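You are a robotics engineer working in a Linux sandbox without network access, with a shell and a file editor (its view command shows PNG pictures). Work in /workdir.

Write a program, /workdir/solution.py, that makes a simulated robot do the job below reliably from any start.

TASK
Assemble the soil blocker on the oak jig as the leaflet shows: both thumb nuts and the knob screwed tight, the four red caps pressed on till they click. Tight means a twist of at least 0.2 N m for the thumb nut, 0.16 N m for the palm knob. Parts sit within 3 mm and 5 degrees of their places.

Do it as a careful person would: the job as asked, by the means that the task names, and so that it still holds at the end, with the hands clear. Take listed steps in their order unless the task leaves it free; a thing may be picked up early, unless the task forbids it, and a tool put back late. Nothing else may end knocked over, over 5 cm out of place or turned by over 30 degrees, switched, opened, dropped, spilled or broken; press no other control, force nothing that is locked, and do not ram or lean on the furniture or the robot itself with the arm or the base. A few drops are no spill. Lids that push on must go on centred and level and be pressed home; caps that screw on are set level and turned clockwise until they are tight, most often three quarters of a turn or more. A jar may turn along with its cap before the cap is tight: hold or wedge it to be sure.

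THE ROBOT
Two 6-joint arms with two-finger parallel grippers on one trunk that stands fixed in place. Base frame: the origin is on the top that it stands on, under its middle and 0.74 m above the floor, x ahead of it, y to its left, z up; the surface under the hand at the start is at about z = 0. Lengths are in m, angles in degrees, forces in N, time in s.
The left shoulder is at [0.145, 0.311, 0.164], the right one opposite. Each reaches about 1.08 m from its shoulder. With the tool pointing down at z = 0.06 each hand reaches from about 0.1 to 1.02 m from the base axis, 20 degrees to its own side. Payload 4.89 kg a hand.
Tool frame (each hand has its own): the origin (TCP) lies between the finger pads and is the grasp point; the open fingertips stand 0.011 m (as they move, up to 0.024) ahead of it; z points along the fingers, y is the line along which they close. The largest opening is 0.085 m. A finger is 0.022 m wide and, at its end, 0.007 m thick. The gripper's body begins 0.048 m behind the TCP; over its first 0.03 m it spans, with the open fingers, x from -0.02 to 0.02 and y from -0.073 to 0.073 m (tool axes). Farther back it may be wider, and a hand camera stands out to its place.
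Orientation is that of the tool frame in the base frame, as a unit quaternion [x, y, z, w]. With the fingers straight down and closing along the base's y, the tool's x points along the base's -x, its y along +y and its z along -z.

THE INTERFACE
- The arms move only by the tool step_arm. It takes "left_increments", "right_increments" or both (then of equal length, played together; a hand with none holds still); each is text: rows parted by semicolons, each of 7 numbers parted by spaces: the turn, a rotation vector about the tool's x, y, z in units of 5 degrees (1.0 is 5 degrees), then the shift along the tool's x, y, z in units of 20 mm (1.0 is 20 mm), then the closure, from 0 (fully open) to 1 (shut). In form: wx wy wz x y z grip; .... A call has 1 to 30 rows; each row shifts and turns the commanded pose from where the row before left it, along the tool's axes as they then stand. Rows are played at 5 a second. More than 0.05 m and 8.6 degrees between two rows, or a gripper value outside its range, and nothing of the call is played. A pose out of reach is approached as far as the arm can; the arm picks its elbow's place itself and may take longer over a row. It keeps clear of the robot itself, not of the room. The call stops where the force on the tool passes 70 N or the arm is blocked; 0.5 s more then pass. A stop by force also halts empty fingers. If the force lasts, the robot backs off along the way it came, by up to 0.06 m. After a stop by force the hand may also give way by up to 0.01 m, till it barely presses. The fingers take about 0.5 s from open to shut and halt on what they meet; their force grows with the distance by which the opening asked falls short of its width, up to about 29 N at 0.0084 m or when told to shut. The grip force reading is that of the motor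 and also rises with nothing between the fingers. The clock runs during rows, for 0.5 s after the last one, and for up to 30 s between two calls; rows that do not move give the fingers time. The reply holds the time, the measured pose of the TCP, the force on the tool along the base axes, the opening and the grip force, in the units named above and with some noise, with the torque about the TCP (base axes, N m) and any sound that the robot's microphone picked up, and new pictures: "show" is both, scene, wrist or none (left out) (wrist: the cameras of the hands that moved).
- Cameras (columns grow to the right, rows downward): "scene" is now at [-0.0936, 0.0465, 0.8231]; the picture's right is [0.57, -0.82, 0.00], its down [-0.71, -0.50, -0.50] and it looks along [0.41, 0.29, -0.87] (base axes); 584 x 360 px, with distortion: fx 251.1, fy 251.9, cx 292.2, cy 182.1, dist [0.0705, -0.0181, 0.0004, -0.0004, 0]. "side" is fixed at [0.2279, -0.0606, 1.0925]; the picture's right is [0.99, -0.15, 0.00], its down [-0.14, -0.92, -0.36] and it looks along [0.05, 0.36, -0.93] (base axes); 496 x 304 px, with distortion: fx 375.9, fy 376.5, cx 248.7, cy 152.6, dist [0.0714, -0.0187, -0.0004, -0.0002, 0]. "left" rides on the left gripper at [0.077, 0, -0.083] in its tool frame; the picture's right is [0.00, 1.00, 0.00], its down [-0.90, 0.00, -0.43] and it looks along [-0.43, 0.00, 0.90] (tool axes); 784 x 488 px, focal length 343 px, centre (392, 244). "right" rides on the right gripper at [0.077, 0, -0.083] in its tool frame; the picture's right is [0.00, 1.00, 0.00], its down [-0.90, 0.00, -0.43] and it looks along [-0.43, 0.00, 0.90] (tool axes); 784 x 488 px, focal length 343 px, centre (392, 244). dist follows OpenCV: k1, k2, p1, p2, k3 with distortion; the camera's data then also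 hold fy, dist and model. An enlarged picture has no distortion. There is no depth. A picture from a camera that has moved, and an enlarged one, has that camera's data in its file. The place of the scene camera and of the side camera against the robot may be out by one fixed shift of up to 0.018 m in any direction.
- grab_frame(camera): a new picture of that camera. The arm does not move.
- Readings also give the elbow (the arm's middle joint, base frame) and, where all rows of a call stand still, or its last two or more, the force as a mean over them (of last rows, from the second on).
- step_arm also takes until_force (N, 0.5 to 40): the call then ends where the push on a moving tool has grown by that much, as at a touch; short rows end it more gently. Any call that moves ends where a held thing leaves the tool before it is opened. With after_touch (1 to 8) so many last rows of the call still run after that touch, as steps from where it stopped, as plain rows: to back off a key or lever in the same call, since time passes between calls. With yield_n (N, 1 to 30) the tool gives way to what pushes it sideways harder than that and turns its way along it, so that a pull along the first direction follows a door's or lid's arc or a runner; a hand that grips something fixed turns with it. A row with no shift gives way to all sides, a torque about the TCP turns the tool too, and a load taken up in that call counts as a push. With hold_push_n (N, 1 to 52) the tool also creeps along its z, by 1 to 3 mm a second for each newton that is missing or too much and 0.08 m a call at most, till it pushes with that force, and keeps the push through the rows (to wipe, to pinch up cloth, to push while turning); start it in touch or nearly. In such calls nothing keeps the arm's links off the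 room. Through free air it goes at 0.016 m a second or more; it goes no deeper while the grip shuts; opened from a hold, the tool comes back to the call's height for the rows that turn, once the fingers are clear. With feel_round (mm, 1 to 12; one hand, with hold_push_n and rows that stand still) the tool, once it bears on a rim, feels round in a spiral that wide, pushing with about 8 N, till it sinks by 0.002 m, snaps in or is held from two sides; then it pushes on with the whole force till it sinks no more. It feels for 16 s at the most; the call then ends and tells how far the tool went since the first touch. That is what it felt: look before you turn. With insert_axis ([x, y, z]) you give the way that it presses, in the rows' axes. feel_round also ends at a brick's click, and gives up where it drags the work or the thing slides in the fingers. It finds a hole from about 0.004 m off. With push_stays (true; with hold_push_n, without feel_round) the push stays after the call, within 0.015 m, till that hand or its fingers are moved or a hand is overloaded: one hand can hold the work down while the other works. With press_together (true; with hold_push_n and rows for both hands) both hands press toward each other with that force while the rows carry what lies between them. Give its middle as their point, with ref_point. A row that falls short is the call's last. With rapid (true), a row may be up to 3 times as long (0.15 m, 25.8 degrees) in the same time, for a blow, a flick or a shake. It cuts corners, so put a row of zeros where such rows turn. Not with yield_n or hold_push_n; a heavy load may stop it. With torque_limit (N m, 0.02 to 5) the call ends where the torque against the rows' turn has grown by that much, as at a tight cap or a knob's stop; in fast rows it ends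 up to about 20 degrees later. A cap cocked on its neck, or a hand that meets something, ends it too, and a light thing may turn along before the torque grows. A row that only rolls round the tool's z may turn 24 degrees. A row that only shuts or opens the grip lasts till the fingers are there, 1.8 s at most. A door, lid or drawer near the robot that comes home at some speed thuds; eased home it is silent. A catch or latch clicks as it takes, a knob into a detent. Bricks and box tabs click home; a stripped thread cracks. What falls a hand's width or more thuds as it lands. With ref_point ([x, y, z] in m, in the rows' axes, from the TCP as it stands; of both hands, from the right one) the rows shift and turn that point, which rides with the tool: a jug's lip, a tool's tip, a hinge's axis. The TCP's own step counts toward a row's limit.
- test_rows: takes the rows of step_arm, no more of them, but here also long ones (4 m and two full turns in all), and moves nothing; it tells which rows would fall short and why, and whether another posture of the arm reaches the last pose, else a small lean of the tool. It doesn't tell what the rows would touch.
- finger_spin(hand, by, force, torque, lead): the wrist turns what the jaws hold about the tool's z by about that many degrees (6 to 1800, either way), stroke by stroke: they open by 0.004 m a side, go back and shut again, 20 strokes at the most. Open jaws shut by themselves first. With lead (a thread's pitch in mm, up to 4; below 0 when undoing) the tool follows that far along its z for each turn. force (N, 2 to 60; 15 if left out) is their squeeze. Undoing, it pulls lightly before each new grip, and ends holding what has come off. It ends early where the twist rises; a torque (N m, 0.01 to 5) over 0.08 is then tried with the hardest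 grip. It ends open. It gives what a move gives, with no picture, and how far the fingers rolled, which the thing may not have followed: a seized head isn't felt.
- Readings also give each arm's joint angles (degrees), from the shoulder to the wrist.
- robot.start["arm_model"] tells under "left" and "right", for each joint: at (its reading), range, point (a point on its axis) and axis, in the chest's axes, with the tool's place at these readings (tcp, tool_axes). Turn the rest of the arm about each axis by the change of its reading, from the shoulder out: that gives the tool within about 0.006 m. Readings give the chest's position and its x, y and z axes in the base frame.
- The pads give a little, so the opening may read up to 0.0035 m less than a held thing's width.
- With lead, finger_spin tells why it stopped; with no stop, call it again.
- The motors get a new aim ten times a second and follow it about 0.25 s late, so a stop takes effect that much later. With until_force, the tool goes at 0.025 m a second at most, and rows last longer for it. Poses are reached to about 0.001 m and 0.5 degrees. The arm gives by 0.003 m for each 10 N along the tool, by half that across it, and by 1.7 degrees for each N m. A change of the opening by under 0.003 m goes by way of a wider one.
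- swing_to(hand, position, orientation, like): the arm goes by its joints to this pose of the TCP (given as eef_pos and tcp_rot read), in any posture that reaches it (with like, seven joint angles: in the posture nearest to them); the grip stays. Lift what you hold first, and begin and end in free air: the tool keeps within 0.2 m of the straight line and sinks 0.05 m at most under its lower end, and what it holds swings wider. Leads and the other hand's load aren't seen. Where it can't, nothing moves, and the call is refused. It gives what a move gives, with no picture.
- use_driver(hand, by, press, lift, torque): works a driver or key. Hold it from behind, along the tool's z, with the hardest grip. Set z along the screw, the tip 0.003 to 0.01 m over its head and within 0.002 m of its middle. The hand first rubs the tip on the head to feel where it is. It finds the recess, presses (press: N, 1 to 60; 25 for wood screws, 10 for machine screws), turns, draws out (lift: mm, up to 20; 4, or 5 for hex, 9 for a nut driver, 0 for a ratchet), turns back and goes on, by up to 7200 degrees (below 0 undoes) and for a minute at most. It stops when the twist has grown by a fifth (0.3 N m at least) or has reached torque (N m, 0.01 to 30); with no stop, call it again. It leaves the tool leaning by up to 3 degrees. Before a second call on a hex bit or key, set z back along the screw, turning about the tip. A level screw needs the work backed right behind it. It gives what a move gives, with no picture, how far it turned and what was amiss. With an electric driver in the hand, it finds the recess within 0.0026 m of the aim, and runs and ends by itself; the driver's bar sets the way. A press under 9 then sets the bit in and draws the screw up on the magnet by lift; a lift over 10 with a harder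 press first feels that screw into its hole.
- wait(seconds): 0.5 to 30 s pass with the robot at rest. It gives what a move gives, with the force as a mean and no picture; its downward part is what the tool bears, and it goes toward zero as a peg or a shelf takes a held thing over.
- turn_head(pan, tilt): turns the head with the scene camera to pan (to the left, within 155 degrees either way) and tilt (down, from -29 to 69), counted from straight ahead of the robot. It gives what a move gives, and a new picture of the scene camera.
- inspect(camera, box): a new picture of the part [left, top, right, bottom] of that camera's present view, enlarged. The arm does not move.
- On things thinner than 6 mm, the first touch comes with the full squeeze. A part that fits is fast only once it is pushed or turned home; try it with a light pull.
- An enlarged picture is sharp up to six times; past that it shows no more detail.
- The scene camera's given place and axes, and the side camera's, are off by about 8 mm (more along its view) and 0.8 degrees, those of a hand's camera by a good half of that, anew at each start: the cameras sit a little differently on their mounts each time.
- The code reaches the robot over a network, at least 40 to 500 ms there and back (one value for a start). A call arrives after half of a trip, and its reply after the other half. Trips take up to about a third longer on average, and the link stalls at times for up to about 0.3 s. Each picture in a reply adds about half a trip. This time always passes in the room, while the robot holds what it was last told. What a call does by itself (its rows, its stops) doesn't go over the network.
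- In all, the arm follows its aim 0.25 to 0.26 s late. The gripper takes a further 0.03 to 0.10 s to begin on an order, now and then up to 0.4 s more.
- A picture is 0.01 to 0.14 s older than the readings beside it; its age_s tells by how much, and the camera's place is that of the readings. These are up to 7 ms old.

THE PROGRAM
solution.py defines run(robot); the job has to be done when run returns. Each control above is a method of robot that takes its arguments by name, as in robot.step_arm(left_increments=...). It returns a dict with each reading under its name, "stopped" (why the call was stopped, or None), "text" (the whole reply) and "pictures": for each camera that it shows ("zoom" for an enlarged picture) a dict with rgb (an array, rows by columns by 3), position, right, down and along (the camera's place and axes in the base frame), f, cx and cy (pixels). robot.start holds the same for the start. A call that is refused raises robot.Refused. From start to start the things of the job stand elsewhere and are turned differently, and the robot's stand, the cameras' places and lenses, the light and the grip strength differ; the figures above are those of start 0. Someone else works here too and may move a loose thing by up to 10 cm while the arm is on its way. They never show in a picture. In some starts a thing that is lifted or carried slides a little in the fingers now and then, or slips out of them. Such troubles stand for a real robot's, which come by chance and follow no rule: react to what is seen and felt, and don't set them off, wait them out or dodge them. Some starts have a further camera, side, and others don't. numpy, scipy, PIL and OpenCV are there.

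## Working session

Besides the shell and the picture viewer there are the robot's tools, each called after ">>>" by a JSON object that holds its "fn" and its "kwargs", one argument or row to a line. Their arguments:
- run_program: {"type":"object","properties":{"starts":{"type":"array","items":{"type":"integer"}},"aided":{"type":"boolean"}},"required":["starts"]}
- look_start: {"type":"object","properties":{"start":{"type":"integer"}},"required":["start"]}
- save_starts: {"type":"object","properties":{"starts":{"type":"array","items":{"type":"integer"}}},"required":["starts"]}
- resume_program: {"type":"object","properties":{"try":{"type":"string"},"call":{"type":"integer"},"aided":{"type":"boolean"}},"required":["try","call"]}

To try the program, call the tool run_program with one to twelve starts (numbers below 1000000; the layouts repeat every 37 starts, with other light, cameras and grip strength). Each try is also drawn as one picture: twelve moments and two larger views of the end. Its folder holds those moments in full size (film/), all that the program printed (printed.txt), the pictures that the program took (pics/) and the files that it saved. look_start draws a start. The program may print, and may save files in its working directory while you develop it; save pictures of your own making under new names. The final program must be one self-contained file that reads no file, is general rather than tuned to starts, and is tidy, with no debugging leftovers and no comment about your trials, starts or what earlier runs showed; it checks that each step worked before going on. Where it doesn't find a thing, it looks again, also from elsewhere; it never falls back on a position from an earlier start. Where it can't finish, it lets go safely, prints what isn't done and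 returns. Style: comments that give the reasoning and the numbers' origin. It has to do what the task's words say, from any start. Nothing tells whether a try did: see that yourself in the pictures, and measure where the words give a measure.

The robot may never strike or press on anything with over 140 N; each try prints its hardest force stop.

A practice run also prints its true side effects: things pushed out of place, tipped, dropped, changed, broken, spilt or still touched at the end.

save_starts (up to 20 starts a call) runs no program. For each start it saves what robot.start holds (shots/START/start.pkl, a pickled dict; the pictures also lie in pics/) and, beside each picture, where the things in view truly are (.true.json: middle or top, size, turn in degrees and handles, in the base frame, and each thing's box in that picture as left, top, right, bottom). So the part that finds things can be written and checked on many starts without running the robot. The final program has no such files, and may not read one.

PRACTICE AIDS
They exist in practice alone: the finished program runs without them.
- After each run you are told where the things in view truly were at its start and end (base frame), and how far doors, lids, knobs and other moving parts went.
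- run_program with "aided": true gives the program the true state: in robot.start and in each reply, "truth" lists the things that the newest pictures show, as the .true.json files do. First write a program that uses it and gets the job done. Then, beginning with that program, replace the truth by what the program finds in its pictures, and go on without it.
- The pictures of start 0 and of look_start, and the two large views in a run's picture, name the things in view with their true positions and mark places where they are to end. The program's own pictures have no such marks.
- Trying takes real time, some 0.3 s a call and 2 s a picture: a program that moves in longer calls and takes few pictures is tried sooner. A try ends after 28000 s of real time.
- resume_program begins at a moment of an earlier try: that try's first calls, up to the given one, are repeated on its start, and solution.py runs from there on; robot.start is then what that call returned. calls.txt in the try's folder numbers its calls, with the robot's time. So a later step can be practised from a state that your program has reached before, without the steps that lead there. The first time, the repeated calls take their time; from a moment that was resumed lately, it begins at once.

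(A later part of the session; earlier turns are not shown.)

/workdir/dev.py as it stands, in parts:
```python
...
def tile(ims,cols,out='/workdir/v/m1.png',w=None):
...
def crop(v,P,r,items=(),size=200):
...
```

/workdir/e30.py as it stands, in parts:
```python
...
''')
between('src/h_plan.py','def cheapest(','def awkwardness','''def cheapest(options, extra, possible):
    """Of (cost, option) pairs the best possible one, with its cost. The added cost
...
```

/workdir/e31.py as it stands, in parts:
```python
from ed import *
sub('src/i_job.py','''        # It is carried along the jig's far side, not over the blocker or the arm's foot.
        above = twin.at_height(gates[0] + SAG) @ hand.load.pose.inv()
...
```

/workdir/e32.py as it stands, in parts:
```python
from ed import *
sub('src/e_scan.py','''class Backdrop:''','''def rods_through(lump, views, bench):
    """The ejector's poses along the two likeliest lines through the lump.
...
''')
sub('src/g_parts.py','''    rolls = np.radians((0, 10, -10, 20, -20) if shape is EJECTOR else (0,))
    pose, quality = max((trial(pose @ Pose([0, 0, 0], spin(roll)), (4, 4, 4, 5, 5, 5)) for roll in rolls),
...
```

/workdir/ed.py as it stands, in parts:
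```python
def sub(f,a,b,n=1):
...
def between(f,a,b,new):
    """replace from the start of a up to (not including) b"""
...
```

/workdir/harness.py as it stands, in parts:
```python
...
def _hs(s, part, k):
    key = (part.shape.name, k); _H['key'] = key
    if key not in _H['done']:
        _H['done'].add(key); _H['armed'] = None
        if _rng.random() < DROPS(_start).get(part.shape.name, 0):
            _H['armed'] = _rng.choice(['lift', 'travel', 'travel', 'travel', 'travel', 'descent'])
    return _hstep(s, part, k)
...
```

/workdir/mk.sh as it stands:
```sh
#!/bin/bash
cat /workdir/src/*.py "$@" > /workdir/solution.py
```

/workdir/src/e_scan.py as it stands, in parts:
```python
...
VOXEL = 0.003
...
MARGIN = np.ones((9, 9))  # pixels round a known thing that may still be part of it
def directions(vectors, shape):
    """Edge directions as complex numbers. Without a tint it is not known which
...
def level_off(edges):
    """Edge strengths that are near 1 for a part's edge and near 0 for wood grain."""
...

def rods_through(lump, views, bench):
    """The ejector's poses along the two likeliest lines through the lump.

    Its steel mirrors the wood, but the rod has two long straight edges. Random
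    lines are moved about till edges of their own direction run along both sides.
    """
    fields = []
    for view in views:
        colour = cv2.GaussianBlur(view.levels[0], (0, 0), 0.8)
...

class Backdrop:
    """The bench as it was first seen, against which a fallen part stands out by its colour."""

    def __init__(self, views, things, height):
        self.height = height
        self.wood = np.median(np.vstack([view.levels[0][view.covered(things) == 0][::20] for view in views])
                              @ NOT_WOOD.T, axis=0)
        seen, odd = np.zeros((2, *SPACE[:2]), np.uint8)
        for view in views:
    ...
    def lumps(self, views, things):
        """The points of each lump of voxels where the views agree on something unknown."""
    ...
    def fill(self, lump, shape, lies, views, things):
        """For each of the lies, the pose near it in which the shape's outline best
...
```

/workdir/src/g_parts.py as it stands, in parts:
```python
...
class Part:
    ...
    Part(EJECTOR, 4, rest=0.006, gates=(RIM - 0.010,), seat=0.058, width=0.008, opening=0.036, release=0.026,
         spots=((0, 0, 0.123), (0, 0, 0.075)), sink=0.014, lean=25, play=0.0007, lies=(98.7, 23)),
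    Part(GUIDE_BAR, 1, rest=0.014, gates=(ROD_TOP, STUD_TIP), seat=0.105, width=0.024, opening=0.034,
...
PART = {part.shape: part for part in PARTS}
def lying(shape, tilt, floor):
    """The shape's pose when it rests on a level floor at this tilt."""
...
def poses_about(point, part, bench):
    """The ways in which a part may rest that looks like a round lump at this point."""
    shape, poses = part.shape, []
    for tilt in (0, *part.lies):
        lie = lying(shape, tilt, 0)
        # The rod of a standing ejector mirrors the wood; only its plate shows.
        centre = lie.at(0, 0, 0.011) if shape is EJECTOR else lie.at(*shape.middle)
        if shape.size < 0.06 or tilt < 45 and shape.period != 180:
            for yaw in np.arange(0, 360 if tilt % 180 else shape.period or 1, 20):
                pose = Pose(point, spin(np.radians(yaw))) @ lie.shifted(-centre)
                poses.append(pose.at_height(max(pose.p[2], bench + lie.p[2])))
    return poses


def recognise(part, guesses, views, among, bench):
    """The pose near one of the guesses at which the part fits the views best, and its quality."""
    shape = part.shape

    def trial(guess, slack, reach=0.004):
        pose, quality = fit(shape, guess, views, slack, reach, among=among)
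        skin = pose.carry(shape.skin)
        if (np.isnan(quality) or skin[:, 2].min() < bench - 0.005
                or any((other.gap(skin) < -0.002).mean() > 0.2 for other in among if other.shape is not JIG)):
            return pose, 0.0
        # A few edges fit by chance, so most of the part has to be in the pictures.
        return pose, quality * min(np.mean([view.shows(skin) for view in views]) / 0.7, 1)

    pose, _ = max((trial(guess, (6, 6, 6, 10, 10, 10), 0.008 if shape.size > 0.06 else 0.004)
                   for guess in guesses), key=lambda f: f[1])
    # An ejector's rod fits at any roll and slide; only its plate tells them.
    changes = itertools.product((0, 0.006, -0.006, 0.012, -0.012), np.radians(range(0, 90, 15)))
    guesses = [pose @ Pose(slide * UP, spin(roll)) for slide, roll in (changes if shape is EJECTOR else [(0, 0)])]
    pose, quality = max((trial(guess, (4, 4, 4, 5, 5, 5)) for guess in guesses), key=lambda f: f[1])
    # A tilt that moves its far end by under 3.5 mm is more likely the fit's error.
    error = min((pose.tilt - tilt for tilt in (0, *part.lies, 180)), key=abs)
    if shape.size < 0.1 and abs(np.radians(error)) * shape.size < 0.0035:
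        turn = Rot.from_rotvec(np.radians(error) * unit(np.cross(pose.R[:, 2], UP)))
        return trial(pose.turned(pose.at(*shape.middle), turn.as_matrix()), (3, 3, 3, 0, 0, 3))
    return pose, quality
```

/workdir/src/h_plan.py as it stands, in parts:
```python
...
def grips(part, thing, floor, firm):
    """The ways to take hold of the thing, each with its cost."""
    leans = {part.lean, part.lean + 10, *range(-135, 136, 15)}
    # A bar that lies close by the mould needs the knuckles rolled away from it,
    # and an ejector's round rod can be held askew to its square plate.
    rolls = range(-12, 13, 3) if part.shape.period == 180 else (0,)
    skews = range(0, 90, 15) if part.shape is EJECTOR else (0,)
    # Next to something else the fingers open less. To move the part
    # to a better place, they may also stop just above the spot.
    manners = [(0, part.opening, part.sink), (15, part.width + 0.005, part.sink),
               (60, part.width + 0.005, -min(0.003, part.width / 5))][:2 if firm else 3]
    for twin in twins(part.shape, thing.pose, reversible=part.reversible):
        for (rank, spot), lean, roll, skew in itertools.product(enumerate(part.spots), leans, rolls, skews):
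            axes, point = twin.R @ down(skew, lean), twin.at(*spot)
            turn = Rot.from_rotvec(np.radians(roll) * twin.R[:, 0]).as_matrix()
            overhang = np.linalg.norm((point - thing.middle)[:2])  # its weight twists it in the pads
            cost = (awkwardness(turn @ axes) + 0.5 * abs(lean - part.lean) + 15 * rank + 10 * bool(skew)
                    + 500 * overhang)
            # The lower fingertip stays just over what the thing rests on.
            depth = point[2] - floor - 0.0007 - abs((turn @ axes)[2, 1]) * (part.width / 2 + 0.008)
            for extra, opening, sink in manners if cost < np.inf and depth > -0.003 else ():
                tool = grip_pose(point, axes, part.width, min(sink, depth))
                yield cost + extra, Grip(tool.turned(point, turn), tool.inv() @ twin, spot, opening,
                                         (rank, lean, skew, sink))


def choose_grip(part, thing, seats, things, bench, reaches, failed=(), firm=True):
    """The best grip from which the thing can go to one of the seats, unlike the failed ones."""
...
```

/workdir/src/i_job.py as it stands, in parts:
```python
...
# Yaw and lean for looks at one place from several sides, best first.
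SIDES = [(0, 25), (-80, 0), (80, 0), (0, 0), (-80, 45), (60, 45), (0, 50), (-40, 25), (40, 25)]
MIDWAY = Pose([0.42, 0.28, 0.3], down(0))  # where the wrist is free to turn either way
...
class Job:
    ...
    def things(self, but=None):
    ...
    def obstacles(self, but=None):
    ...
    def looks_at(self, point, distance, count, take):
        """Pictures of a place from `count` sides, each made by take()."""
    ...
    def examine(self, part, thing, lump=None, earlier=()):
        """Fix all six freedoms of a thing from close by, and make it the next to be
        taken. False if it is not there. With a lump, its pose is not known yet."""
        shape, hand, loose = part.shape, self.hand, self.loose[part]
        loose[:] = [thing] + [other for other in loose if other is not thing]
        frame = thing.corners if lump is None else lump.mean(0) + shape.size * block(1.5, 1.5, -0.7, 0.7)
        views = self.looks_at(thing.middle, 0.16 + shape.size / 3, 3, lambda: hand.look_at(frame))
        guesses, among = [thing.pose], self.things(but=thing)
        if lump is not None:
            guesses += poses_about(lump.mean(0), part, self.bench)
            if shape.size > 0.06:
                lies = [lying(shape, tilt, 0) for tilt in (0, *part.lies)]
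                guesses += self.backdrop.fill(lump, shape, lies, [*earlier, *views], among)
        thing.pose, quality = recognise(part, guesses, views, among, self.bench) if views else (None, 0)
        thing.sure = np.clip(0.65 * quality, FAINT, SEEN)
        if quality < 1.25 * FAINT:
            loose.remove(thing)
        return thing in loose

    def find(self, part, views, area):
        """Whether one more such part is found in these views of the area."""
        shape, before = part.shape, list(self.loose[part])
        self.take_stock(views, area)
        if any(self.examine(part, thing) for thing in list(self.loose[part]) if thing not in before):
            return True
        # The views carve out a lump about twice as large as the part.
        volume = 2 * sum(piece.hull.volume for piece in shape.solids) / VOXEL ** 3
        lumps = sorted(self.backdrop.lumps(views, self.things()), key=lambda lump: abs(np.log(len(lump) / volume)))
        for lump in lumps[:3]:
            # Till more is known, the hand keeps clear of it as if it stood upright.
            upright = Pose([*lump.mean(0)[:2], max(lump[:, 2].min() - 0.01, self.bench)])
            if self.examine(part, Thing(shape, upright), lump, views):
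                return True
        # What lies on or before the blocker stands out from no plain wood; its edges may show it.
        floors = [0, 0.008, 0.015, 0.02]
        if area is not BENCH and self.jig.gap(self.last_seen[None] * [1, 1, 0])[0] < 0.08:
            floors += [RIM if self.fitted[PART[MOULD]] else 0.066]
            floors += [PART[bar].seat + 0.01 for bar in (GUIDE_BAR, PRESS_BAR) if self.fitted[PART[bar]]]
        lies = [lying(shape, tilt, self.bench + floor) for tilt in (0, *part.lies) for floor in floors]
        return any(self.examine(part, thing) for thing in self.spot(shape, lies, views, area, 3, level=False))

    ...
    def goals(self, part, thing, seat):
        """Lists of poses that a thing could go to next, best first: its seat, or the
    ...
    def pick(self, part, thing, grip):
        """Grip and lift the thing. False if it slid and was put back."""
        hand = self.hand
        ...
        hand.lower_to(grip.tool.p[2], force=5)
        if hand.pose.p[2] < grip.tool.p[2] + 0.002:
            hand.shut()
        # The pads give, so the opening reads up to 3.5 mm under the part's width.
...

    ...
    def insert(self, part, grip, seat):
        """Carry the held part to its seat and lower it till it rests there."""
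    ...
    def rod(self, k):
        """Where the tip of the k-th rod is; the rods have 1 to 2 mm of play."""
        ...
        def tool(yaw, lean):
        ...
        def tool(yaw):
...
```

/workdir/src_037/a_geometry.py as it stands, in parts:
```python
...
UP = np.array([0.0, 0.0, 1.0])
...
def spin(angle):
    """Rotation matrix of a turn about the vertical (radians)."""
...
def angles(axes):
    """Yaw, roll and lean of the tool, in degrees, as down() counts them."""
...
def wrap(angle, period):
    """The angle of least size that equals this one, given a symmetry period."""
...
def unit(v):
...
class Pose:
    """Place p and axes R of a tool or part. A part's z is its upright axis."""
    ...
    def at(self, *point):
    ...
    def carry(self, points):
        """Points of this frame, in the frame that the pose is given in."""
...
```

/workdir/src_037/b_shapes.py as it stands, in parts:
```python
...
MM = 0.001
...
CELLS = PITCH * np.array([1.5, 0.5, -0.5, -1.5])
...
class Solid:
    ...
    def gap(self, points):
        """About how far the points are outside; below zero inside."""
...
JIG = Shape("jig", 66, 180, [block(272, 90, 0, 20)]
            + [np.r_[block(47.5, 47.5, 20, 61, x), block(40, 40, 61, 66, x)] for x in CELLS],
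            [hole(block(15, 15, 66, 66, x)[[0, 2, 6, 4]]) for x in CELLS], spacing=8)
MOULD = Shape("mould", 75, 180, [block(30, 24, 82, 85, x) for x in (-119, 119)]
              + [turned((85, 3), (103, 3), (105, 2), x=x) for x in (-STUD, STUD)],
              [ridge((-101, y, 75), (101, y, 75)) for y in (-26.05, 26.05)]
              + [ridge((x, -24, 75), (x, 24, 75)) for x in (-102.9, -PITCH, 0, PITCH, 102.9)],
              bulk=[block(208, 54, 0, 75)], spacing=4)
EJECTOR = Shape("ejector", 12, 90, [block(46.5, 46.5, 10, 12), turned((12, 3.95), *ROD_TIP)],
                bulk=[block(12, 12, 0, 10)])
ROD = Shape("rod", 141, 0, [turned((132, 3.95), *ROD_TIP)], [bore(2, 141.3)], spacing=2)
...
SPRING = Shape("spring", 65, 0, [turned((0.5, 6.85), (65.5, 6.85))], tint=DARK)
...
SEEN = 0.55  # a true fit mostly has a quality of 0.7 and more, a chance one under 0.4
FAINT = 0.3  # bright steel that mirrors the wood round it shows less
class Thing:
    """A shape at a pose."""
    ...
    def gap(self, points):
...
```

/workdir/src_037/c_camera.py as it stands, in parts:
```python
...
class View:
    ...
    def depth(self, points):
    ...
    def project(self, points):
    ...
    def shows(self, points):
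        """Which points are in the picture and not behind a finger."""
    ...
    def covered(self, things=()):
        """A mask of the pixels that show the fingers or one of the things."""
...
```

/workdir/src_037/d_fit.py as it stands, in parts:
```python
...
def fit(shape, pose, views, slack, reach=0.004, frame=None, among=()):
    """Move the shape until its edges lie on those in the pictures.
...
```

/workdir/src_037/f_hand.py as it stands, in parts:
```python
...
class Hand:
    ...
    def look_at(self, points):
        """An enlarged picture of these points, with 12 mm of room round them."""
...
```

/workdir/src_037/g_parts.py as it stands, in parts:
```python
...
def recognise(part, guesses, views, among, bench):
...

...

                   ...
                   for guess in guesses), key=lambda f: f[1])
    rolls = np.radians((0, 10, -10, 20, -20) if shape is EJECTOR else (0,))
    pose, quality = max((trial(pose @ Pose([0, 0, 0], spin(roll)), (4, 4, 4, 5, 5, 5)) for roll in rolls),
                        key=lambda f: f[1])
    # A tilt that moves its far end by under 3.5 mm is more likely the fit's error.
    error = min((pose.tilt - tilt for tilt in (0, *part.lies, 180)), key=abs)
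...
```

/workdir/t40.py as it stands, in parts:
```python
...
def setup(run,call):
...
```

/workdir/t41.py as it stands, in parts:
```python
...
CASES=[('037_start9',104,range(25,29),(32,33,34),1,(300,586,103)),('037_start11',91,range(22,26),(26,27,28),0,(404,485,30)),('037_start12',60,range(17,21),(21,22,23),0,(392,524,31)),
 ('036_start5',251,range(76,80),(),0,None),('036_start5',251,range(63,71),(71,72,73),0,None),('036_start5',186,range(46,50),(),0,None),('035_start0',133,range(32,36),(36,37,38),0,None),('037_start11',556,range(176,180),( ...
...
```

View /workdir/v/m1.png

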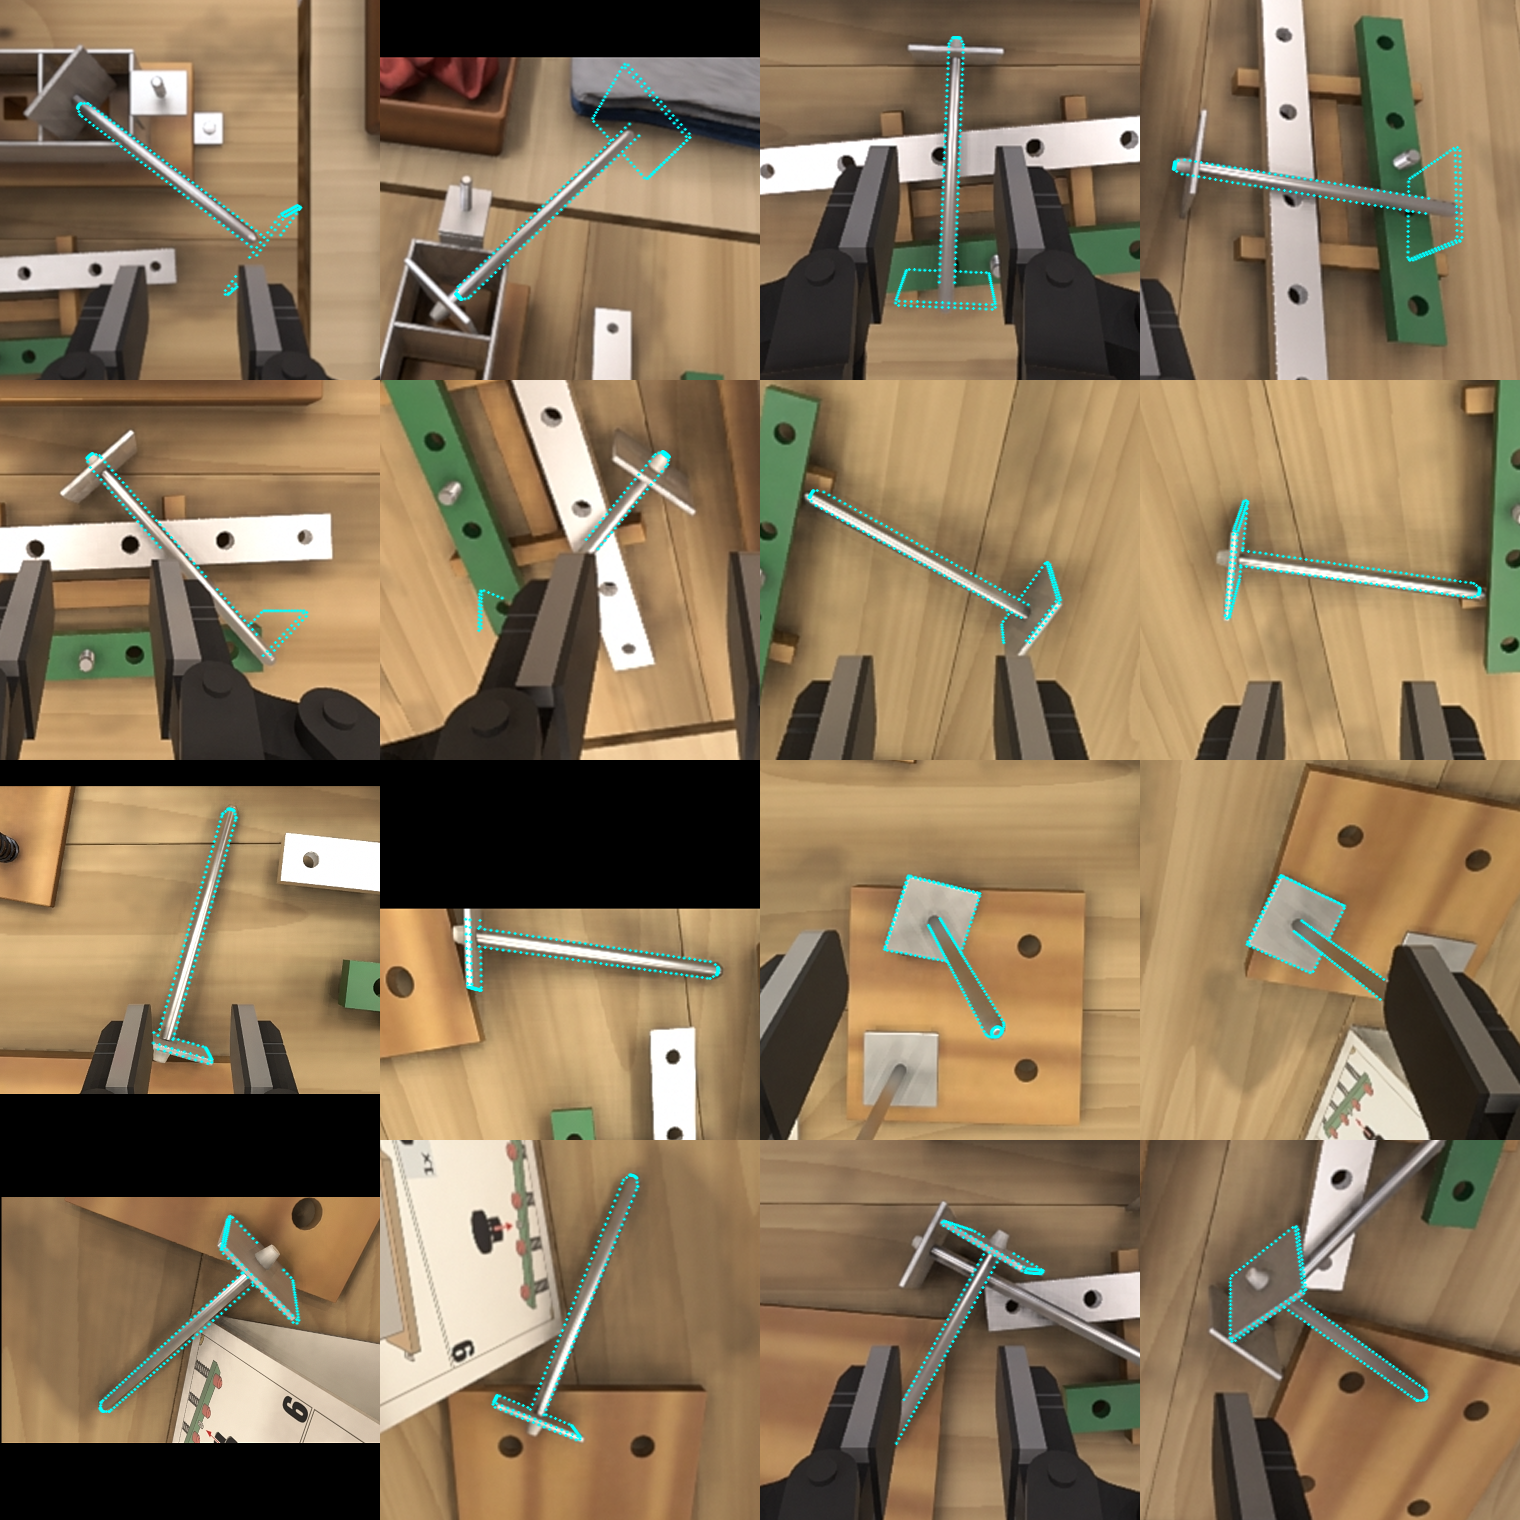

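```bash
cd /workdir && cat > e33.py <<'EOF'
from ed import *
between('src/e_scan.py','def rods_through(','class Backdrop:','''class Streaks:
    """Straight edges in several views, at four degrees of blur."""

    def __init__(self, views):
        self.views, self.fields = views, []
        for view in views:
            colour = cv2.GaussianBlur(view.levels[0], (0, 0), 0.8)
            edges = level_off(directions(np.stack(np.gradient(colour, axis=(1, 0)), -1), ROD).mean(-1))
            edges *= 1 - cv2.dilate(view.covered(), MARGIN)
            self.fields.append([np.dstack([edges.real, edges.imag]).astype(np.float32)])
            for _ in range(3):
                self.fields[-1].append(cv2.pyrDown(self.fields[-1][-1]))

    def merit(self, middles, ways, length, radius, blur):
        """How well the views show both sides of rods with these middles and directions."""
        middle, way = (np.broadcast_to(a, middles.shape).reshape(-1, 1, 3) for a in (middles, ways))
        points, total = middle + length * np.linspace(-0.5, 0.5, 9)[:, None] * way, 0
        for view, field in zip(self.views, self.fields):
            level = int(np.clip(np.log2(blur * view.f / np.median(abs(view.depth(middle)))), 0, 3))
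            across = -directions(unit(view.project(middle + 0.01 * way) - view.project(middle)), ROD)
            beside, sides = radius * unit(np.cross(way, middle - view.p)), []
            for side in (points + beside, points - beside):
                q = (view.project(side) / 2 ** level).clip(-10, 5000).astype(np.float32)
                edges = cv2.remap(field[level], q[..., 0], q[..., 1], cv2.INTER_LINEAR)
                sides.append((edges[..., 0] * across.real + edges[..., 1] * across.imag).mean(1))
            total = total + np.sqrt(np.minimum(*sides).clip(0))
        return total.reshape(middles.shape[:-1])

    def rods(self, lump, bench):
        """The two likeliest ejector's rods through the lump: random ones are moved about till they fit."""
        def merit(middles, ways, blur):
            # The plate holds the rod's middle 13 mm over the bench, unlike a crack in the wood.
            lowest = np.maximum(0.002 + 0.06 * abs(ways[..., 2]), 0.011)
            return self.merit(middles, ways, 0.12, 0.00395, blur) * (middles[..., 2] > bench + lowest)

        random, count = np.random.default_rng(0), 200
        ways = unit(random.normal(size=(100 * count, 3)))
        middles = random.choice(lump, len(ways)) + random.uniform(0, 0.07, (len(ways), 1)) * ways
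        best = np.argsort(-merit(middles, ways, 0.006))[:count]
        for spread in np.geomspace(0.006, 0.0005, 20):
            shift, slide, turn = random.normal(size=(3, 16, count, 3)) * np.linspace(0, spread, 16)[:, None, None]
            middles = middles[best] + shift + 3 * slide[..., :1] * ways[best]
            ways = unit(ways[best] + turn / 0.06)
            merits = merit(middles, ways, spread)
            best = merits.argmax(0), np.arange(count)
        order = np.argsort(-merits[best])
        middles, ways = middles[best][order], ways[best][order]
        second = np.argmax(np.linalg.norm(np.cross(middles - middles[0], ways[0]), axis=1) > 0.012)
        return [(middles[k], ways[k]) for k in {0, second}]

    def ejectors(self, lump, bench):
        """Poses for an ejector, whose steel mirrors the wood so that the lump is only a piece
        of it. Its rod is found first, then its plate's four edges at either end."""
        slides, rolls = np.arange(0.04, 0.095, 0.001), np.radians(np.arange(0, 360, 3))
        for (middle, way), end in itertools.product(self.rods(lump, bench), (1, -1)):
            axes = Rot.align_vectors([end * way], [UP])[0].as_matrix()
            outward = np.outer(np.cos(rolls), axes[:, 0]) + np.outer(np.sin(rolls), axes[:, 1])
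            centres = middle - np.outer(slides, axes[:, 2])
            merits = self.merit(centres[:, None] + 0.02325 * outward, np.cross(outward, way), 0.04, 0, 0.002)
            slide, roll = divmod(merits.reshape(len(slides), 4, -1).sum(1).argmax(), len(rolls) // 4)
            yield Pose(centres[slide] - 0.011 * axes[:, 2], axes @ spin(rolls[roll]))


''')
sub('src/g_parts.py','''    # An ejector's rod fits at any roll and slide; only its plate tells them.
    changes = itertools.product((0, 0.006, -0.006, 0.012, -0.012), np.radians(range(0, 90, 15)))
    guesses = [pose @ Pose(slide * UP, spin(roll)) for slide, roll in (changes if shape is EJECTOR else [(0, 0)])]
    pose, quality = max((trial(guess, (4, 4, 4, 5, 5, 5)) for guess in guesses), key=lambda f: f[1])
''','''    rolls = np.radians((0, 10, -10, 20, -20) if shape is EJECTOR else (0,))
    pose, quality = max((trial(pose @ Pose([0, 0, 0], spin(roll)), (4, 4, 4, 5, 5, 5)) for roll in rolls),
                        key=lambda f: f[1])
''')
EOF
python e33.py; cat > t42.py <<'EOF'
from t41 import *
ims=[]
def pr(tag,p,q):
    c=Thing(EJECTOR,p).corners
    print(tag,round(q,2),((c.min(0)+c.max(0))*500).round(1),f'foot {c[:,2].min()*1000:.1f} tilt {p.tilt:.1f} roll {wrap(np.degrees(np.arctan2(p.R[2,1],p.R[2,0])),90):.1f}')
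for run,call,ns,close,li,true in CASES[:-1]:
    R,j=setup(run,call); W=[R.view(n) for n in ns]; V=[R.view(n) for n in close]
    volume = 2 * sum(piece.hull.volume for piece in EJECTOR.solids) / VOXEL ** 3
    L=sorted(j.backdrop.lumps(W,j.things()),key=lambda l:abs(np.log(len(l)/volume)))
    t=time.time(); G=list(Streaks(W+V).ejectors(L[li],j.bench)); print(run,call,true,f'{time.time()-t:.0f}s')
    for g in G:
        pr('      guess',g,0); pr('       ->  ',*fit(EJECTOR,g,W+V,(4,4,4,5,5,5),0.002,among=j.things()))
    for U in (V or W,W+V):
        p,q=recognise(PART[EJECTOR],G,U,j.things(),j.bench); pr(f'  {len(U)}',p,q)
    ims+=[crop(v,p.at(0,0,0.06),0.1,[(EJECTOR,p)],size=380) for v in ((V or W)[0],W[1])]
tile(ims,4)
EOF
python t42.py
```

```text
037_start9 104 (300, 586, 103) 3s
      guess 0 [320.8 610.6 121.8] foot 89.5 tilt 105.0 roll 15.3
       ->   0.4 [321.1 610.3 121.5] foot 90.9 tilt 103.4 roll 15.3
      guess 0 [291.4 579.2  95.3] foot 65.6 tilt 75.0 roll 0.3
       ->   0.62 [291.6 579.5  95. ] foot 66.4 tilt 76.2 roll 0.5
      guess 0 [322.3 609.3 107. ] foot 59.7 tilt 122.7 roll -7.5
       ->   0.23 [322.1 609.9 106.6] foot 60.6 tilt 121.2 roll -7.1
      guess 0 [292.3 576.9  76.4] foot 27.4 tilt 57.3 roll -22.5
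       ->   0.32 [292.7 578.2  76.4] foot 27.6 tilt 57.3 roll -19.0
  3 0.38 [323.4 611.4 123.7] foot 93.7 tilt 101.7 roll 22.9
  7 0.37 [321.3 608.1 120.8] foot 91.8 tilt 103.4 roll 5.1
037_start11 91 (404, 485, 30) 4s
      guess 0 [401.1 487.7  21.6] foot -10.9 tilt 81.3 roll -38.7
       ->   0.57 [401.4 487.1  22.7] foot -9.8 tilt 83.0 roll -38.0
      guess 0 [384.9 483.   37. ] foot 9.5 tilt 98.7 roll 12.3
       ->   0.39 [386.7 482.8  36.4] foot 9.3 tilt 98.9 roll 11.1
      guess 0 [309.3 541.6  11.5] foot -12.3 tilt 89.4 roll 1.3
       ->   0.16 [309.1 541.   11.9] foot -12.2 tilt 90.6 roll 2.1
      guess 0 [300.6 537.8  12.6] foot -17.8 tilt 90.6 roll -22.7
       ->   0.17 [299.7 538.3   8.3] foot -22.6 tilt 88.6 roll -24.9
  3 0.59 [399.5 487.5  32.5] foot 3.0 tilt 88.6 roll -18.6
  7 0.39 [389.3 482.8  36. ] foot 8.3 tilt 97.2 roll -12.4
037_start12 60 (392, 524, 31) 3s
      guess 0 [388.3 516.9  24.3] foot 0.8 tilt 83.4 roll -0.6
       ->   0.68 [387.6 516.2  23.9] foot 0.7 tilt 83.2 roll 0.0
      guess 0 [377.2 510.1  34.7] foot 6.1 tilt 96.6 roll -15.6
       ->   0.36 [377.5 510.2  34.7] foot 6.1 tilt 97.0 roll -16.0
      guess 0 [313.5 505.   19.6] foot -7.5 tilt 89.0 roll -10.5
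       ->   0.19 [312.2 505.5  17.2] foot -10.5 tilt 87.3 roll -12.3
      guess 0 [301.9 533.   22.3] foot -1.6 tilt 91.0 roll -1.5
       ->   0.24 [303.8 533.7  24.7] foot 0.9 tilt 93.7 roll -1.3
  3 0.71 [387.4 516.3  24.3] foot 1.1 tilt 82.9 roll 0.1
  7 0.65 [388.2 515.4  25.4] foot 2.1 tilt 82.5 roll 0.2
036_start5 251 None 2s
      guess 0 [523.5 508.3  28.3] foot 4.4 tilt 96.3 roll -1.6
       ->   0.67 [523.3 508.7  22.4] foot -0.9 tilt 93.2 roll 0.1
      guess 0 [513.3 532.3  14.2] foot -18.4 tilt 83.7 roll -40.6
       ->   0.49 [512.4 532.7  14.2] foot -18.5 tilt 85.9 roll -39.0
      guess 0 [491.  536.7  15.8] foot -22.2 tilt 69.2 roll 15.6
       ->   0.32 [489.2 537.9  13.5] foot -24.3 tilt 69.4 roll 15.7
      guess 0 [521.2 503.4  47.7] foot 8.0 tilt 110.8 roll 33.6
       ->   0.28 [520.7 502.9  48.3] foot 8.2 tilt 111.1 roll 35.9
  4 0.65 [523.2 508.8  21.9] foot -1.5 tilt 93.0 roll 0.1
  4 0.65 [523.2 508.8  21.9] foot -1.5 tilt 93.0 roll 0.1
036_start5 251 None 4s
      guess 0 [399.5 316.6  23.3] foot -0.4 tilt 97.7 roll 1.5
       ->   0.6 [398.4 316.3  23.2] foot -0.1 tilt 98.9 roll 0.2
      guess 0 [370.3 345.    3.6] foot -27.3 tilt 82.3 roll -25.5
       ->   0.35 [369.6 344.7   0.6] foot -30.2 tilt 81.1 roll -25.6
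      guess 0 [387.4 338.6  21.8] foot -18.5 tilt 65.5 roll -7.8
       ->   0.19 [387.2 339.2  22.5] foot -18.0 tilt 65.3 roll -8.2
      guess 0 [393.5 329.2  42. ] foot 0.9 tilt 114.5 roll 13.2
       ->   0.25 [394.1 328.3  41.5] foot -0.0 tilt 115.0 roll 13.8
  3 0.55 [398.6 316.5  23.5] foot -0.8 tilt 99.8 roll 0.2
  11 0.6 [398.4 316.3  23.2] foot -0.2 tilt 99.0 roll -0.1
036_start5 186 None 2s
      guess 0 [482.6 271.8  79.7] foot 12.8 tilt 22.4 roll -0.1
       ->   0.91 [482.3 271.8  79.9] foot 13.2 tilt 22.7 roll -0.5
      guess 0 [500.4 305.1 109.7] foot 42.7 tilt 157.6 roll -6.1
       ->   0.46 [501.  304.8 109.3] foot 42.4 tilt 157.5 roll -3.8
      guess 0 [467.6 263.7   2.7] foot -29.2 tilt 81.7 roll -32.3
       ->   0.28 [467.3 262.8   3.3] foot -28.7 tilt 83.4 roll -32.5
      guess 0 [457.9 296.9  24.7] foot -6.8 tilt 98.3 roll -29.3
       ->   0.28 [458.  296.9  23.9] foot -7.6 tilt 97.7 roll -29.9
  4 0.92 [482.2 271.9  80. ] foot 13.2 tilt 22.7 roll -1.1
  4 0.92 [482.2 271.9  80. ] foot 13.2 tilt 22.7 roll -1.1
035_start0 133 None 3s
      guess 0 [549.1 156.9  32.4] foot 4.4 tilt 103.3 roll 0.5
       ->   0.54 [549.4 155.6  31.9] foot 2.9 tilt 104.1 roll -1.3
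      guess 0 [531.8 146.9  11.1] foot -20.4 tilt 76.7 roll -23.5
       ->   0.28 [532.1 146.7  10.1] foot -20.9 tilt 77.3 roll -24.6
      guess 0 [550.6 149.6  40.2] foot -7.2 tilt 59.3 roll 22.2
       ->   0.23 [550.7 149.8  40.5] foot -7.3 tilt 58.8 roll 22.5
      guess 0 [542.8 159.9  43. ] foot -2.9 tilt 120.7 roll 10.2
       ->   0.21 [543.3 161.5  43.4] foot -1.6 tilt 119.5 roll 10.6
  3 0.5 [548.6 156.2  33.5] foot 3.3 tilt 104.5 roll 5.5
  7 0.57 [549.2 155.7  32.3] foot 3.4 tilt 104.2 roll 0.6
037_start11 556 None 3s
      guess 0 [411.8 347.6  23.9] foot -4.9 tilt 82.8 roll -16.6
       ->   0.41 [411.5 347.4  23.4] foot -5.1 tilt 81.7 roll -15.6
      guess 0 [425.7 356.8  36.2] foot 5.9 tilt 97.2 roll -22.6
       ->   0.76 [425.4 356.8  37.7] foot 8.1 tilt 98.4 roll -20.2
      guess 0 [388.6 390.3  39.7] foot 8.4 tilt 94.4 roll -27.2
       ->   0.32 [388.8 390.6  39.8] foot 8.5 tilt 93.6 roll -27.6
      guess 0 [431.3 432.7  27.4] foot -5.3 tilt 85.6 roll 38.8
       ->   0.33 [431.4 432.7  26.6] foot -5.9 tilt 84.3 roll 36.9
  3 0.56 [425.3 357.9  43.1] foot 12.0 tilt 101.1 roll -27.9
  7 0.76 [425.4 356.7  37.8] foot 8.2 tilt 98.4 roll -19.7
```

```bash
cd /workdir && cat > e34.py <<'EOF'
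from ed import *
between('src/e_scan.py','''            merits = self.merit(centres[:, None]''','class Backdrop:','''            sides = centres[:, None] + 0.02325 * outward
            merits = self.merit(sides, np.cross(outward, way), 0.04, 0, 0.002)
            merits[sides[..., 2] - 0.02325 * abs(np.cross(outward, way)[:, 2]) < bench - 0.003] = -100
            slide, roll = divmod(merits.reshape(len(slides), 4, -1).sum(1).argmax(), len(rolls) // 4)
            yield Pose(centres[slide] - 0.011 * axes[:, 2], axes @ spin(rolls[roll]))


''')
between('src/g_parts.py','''    def trial(guess''','''    # A tilt that moves''','''    def trial(guess, slack, reach):
        pose, quality = fit(shape, guess, views, slack, reach, among=among)
        skin = pose.carry(shape.skin)
        solid = [other for other in among if other.shape not in (JIG, MOULD)]  # these are hollow
        if (np.isnan(quality) or skin[:, 2].min() < bench - 0.005
                or any((other.gap(skin) < -0.002).mean() > 0.2 for other in solid)):
            return pose, 0.0
        # A few edges fit by chance, so most of the part has to be in the pictures.
        return pose, quality * min(np.mean([view.shows(skin) for view in views]) / 0.7, 1)

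    # A wide search would be caught by the bright streaks along an ejector's rod.
    reach = 0.002 if shape is EJECTOR else 0.008 if shape.size > 0.06 else 0.004
    pose, _ = max((trial(guess, (6, 6, 6, 10, 10, 10), reach) for guess in guesses), key=lambda f: f[1])
    rolls = np.radians((0, 10, -10, 20, -20) if shape is EJECTOR else (0,))
    pose, quality = max((trial(pose @ Pose([0, 0, 0], spin(roll)), (4, 4, 4, 5, 5, 5), min(reach, 0.004))
                         for roll in rolls), key=lambda f: f[1])
''')
sub('src/g_parts.py','(3, 3, 3, 0, 0, 3))','(3, 3, 3, 0, 0, 3), 0.004)')
EOF
python e34.py; sed -i '/for g in G:/,+1d' t42.py; python t42.py
```

```text
037_start9 104 (300, 586, 103) 4s
  3 0.6 [291.8 579.6  95.6] foot 66.9 tilt 76.0 roll 0.1
  7 0.61 [291.6 579.5  94.9] foot 66.4 tilt 76.3 roll 0.6
037_start11 91 (404, 485, 30) 4s
  3 0.71 [401.2 487.2  22.3] foot -1.1 tilt 82.9 roll -0.5
  7 0.68 [401.2 487.1  23.2] foot -0.1 tilt 83.2 roll -0.4
037_start12 60 (392, 524, 31) 4s
  3 0.72 [387.1 516.8  24.2] foot -0.3 tilt 82.9 roll 3.2
  7 0.68 [387.6 516.2  23.9] foot 0.6 tilt 83.2 roll 0.1
036_start5 251 None 3s
  4 0.65 [523.2 508.8  21.9] foot -1.4 tilt 93.0 roll 0.1
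  4 0.65 [523.2 508.8  21.9] foot -1.4 tilt 93.0 roll 0.1
036_start5 251 None 6s
  3 0.44 [399.6 316.   22.9] foot -2.8 tilt 97.7 roll 6.6
  11 0.6 [398.4 316.2  23.3] foot -0.2 tilt 99.0 roll -0.3
036_start5 186 None 2s
  4 0.92 [482.3 271.8  80. ] foot 13.2 tilt 22.7 roll -0.7
  4 0.92 [482.3 271.8  80. ] foot 13.2 tilt 22.7 roll -0.7
035_start0 133 None 4s
  3 0.5 [549.2 156.7  30.4] foot 0.7 tilt 104.9 roll -0.4
  7 0.56 [549.3 155.6  32.4] foot 3.3 tilt 104.2 roll -0.6
037_start11 556 None 3s
  3 0.76 [425.4 356.8  38.2] foot 8.5 tilt 98.7 roll -20.5
  7 0.76 [425.4 356.7  37.8] foot 8.2 tilt 98.4 roll -19.7
```

```bash
cd /workdir && cat > e35.py <<'EOF'
from ed import *
between('src/i_job.py','''        views = self.looks_at(thing.middle, 0.16''','''    def find(self''','''        large = shape.size > 0.06
        views = self.looks_at(thing.middle, 0.16 + shape.size / 3, 5 if large else 3, lambda: hand.look_at(frame))
        guesses, among = [thing.pose], self.things(but=thing)
        if lump is not None:
            guesses += poses_about(lump.mean(0), part, self.bench)
            views += [view for view in earlier if large and view.shows(lump).mean() > 0.7]
            if views and shape is EJECTOR:
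                guesses += Streaks(views).ejectors(lump, self.bench)
            elif views and large:
                lies = [lying(shape, tilt, 0) for tilt in (0, *part.lies)]
                guesses += self.backdrop.fill(lump, shape, lies, views, among)
        thing.pose, quality = recognise(part, guesses, views, among, self.bench) if views else (None, 0)
        thing.sure = np.clip(0.65 * quality, FAINT, SEEN)
        if quality < 1.5 * FAINT:
            loose.remove(thing)
        return thing in loose

''')
sub('src/i_job.py','(80, 0), (0, 0), (-80, 45), (60, 45), (0, 50), (-40','(80, 0), (0, -10), (0, 55), (-80, 45), (60, 45), (-40')
between('src/g_parts.py','''        # The rod of a standing ejector mirrors''','''            for yaw in np.arange(0, 360 if''','''        centre = lie.at(*shape.middle)
        if shape.size < 0.06 or tilt == 0 and shape is SPRING:
''')
sub('src/g_parts.py','spots=((0, 0, 0.123), (0, 0, 0.075)), sink=0.014,','spots=[(0, 0, z * MM) for z in range(123, 26, -12)], sink=0.014,')
sub('src/h_plan.py','''    manners = [(0, part.opening, part.sink), (15, part.width + 0.005, part.sink),
               (60, part.width + 0.005, -min(0.003, part.width / 5))][:2 if firm else 3]''','''    narrow = part.width + 0.005
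    manners = [(0, part.opening, part.sink), (15, narrow, part.sink), (35, narrow, 0.003),
               (60, narrow, -min(0.003, part.width / 5))][:3 if firm else 4]''')
sub('src/h_plan.py','+ 15 * rank + 10','+ 15 * bool(rank) + 10')
sub('src/i_job.py','''        if hand.pose.p[2] < grip.tool.p[2] + 0.002:
''','''        if hand.pose.p[2] < grip.tool.p[2] + max(0.002, grip.kind[-1] - 0.002):
''')
EOF
python e35.py; grep -n "def poses_about" -A14 src/g_parts.py; cat > t43.py <<'EOF'
from t41 import *
for run,call,ns,close,li,true in CASES[:-1]:
    R,j=setup(run,call); W=[R.view(n) for n in ns]; V=[R.view(n) for n in close]
    volume = 2 * sum(piece.hull.volume for piece in EJECTOR.solids) / VOXEL ** 3
    L=sorted(j.backdrop.lumps(W,j.things()),key=lambda l:abs(np.log(len(l)/volume)))
    part=PART[EJECTOR]; U=V+[v for v in W if v.shows(L[li]).mean()>0.7]
    p,q=recognise(part,list(Streaks(U).ejectors(L[li],j.bench)),U,j.things(),j.bench); th=Thing(EJECTOR,p); j.loose[part].insert(0,th)
    if j.spare is None: j.spare=Pose([0.53,0.52,0],spin(1.5))
    seat=j.jig.pose@Pose([CELLS[j.done[part]]*MM,0,part.seat]); t0=time.time()
    for level,seats in enumerate(j.goals(part,th,seat)):
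        g=seats and choose_grip(part,th,seats,j.obstacles(),j.bench,j.hand.reaches,firm=level==0)
        if g: break
    print(run,call,len(U),round(q,2),round(p.tilt),f'L{level} {angles(g.tool.R).round()} {g.kind} open {g.opening:.3f} n{len(seats)}' if g else 'NONE',f'{time.time()-t0:.0f}s',flush=True)
EOF
python t43.py
```

```text
69:def poses_about(point, part, bench):
70-    """The ways in which a part may rest that looks like a round lump at this point."""
71-    shape, poses = part.shape, []
72-    for tilt in (0, *part.lies):
73-        lie = lying(shape, tilt, 0)
74-        centre = lie.at(*shape.middle)
75-        if shape.size < 0.06 or tilt == 0 and shape is SPRING:
76-            for yaw in np.arange(0, 360 if tilt % 180 else shape.period or 1, 20):
77-                pose = Pose(point, spin(np.radians(yaw))) @ lie.shifted(-centre)
78-                poses.append(pose.at_height(max(pose.p[2], bench + lie.p[2])))
79-    return poses
80-
81-
82-def recognise(part, guesses, views, among, bench):
83-    """The pose near one of the guesses at which the part fits the views best, and its quality."""
037_start9 104 7 0.61 76 L0 [-121.  -28.  -29.] (4, 45, 30, 0.014) open 0.036 n1 2s
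037_start11 91 6 0.68 83 L0 [178.  -0. -38.] (2, 45, 0, 0.014) open 0.036 n1 3s
037_start12 60 7 0.68 83 L0 [-141.   15.  -48.] (0, 35, 75, 0.014) open 0.036 n1 5s
036_start5 251 4 0.65 93 L0 [-20.   0. -18.] (5, 75, 0, 0.014) open 0.036 n1 3s
036_start5 251 10 0.6 99 L0 [-16.  -0.  -9.] (3, 90, 0, 0.014) open 0.036 n1 7s
036_start5 186 4 0.92 23 L0 [71.  0. 48.] (0, 25, 0, 0.014) open 0.036 n1 3s
035_start0 133 6 0.58 104 L0 [ 57.  -0. -44.] (0, 60, 0, 0.014) open 0.036 n1 2s
037_start11 556 7 0.76 98 L0 [153.  10. -39.] (4, 60, 60, 0.014) open 0.036 n1 7s
```

```bash
cd /workdir && cat > h1.py <<'EOF'


SEED = 2; TIGHTEN = False
def DROPS(start): return {'mould': 0, 'ejector': 0.25, 'guide bar': 0.3, 'thumb nut': 0.6, 'spring': 0.45, 'press bar': 0.3, 'cap': 0.6, 'knob': 1}
def LAST(start): return 'knob'
EOF
sed -i "s/_rng.choice(\['lift', 'travel', 'travel', 'travel', 'travel', 'descent'\])/_rng.choice(['lift'] + ['travel'] * 8 + ['descent'])/" harness.py; ./mk.sh trace.py h1.py harness.py; mkdir -p /tmp/imp && cd /tmp/imp && PYTHONPATH=/workdir python -c "import solution"
```

```text
Traceback (most recent call last):
  File "<string>", line 1, in <module>
    import solution
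  File "/workdir/solution.py", line 5, in <module>
    import cv2
ModuleNotFoundError: No module named 'cv2'
```

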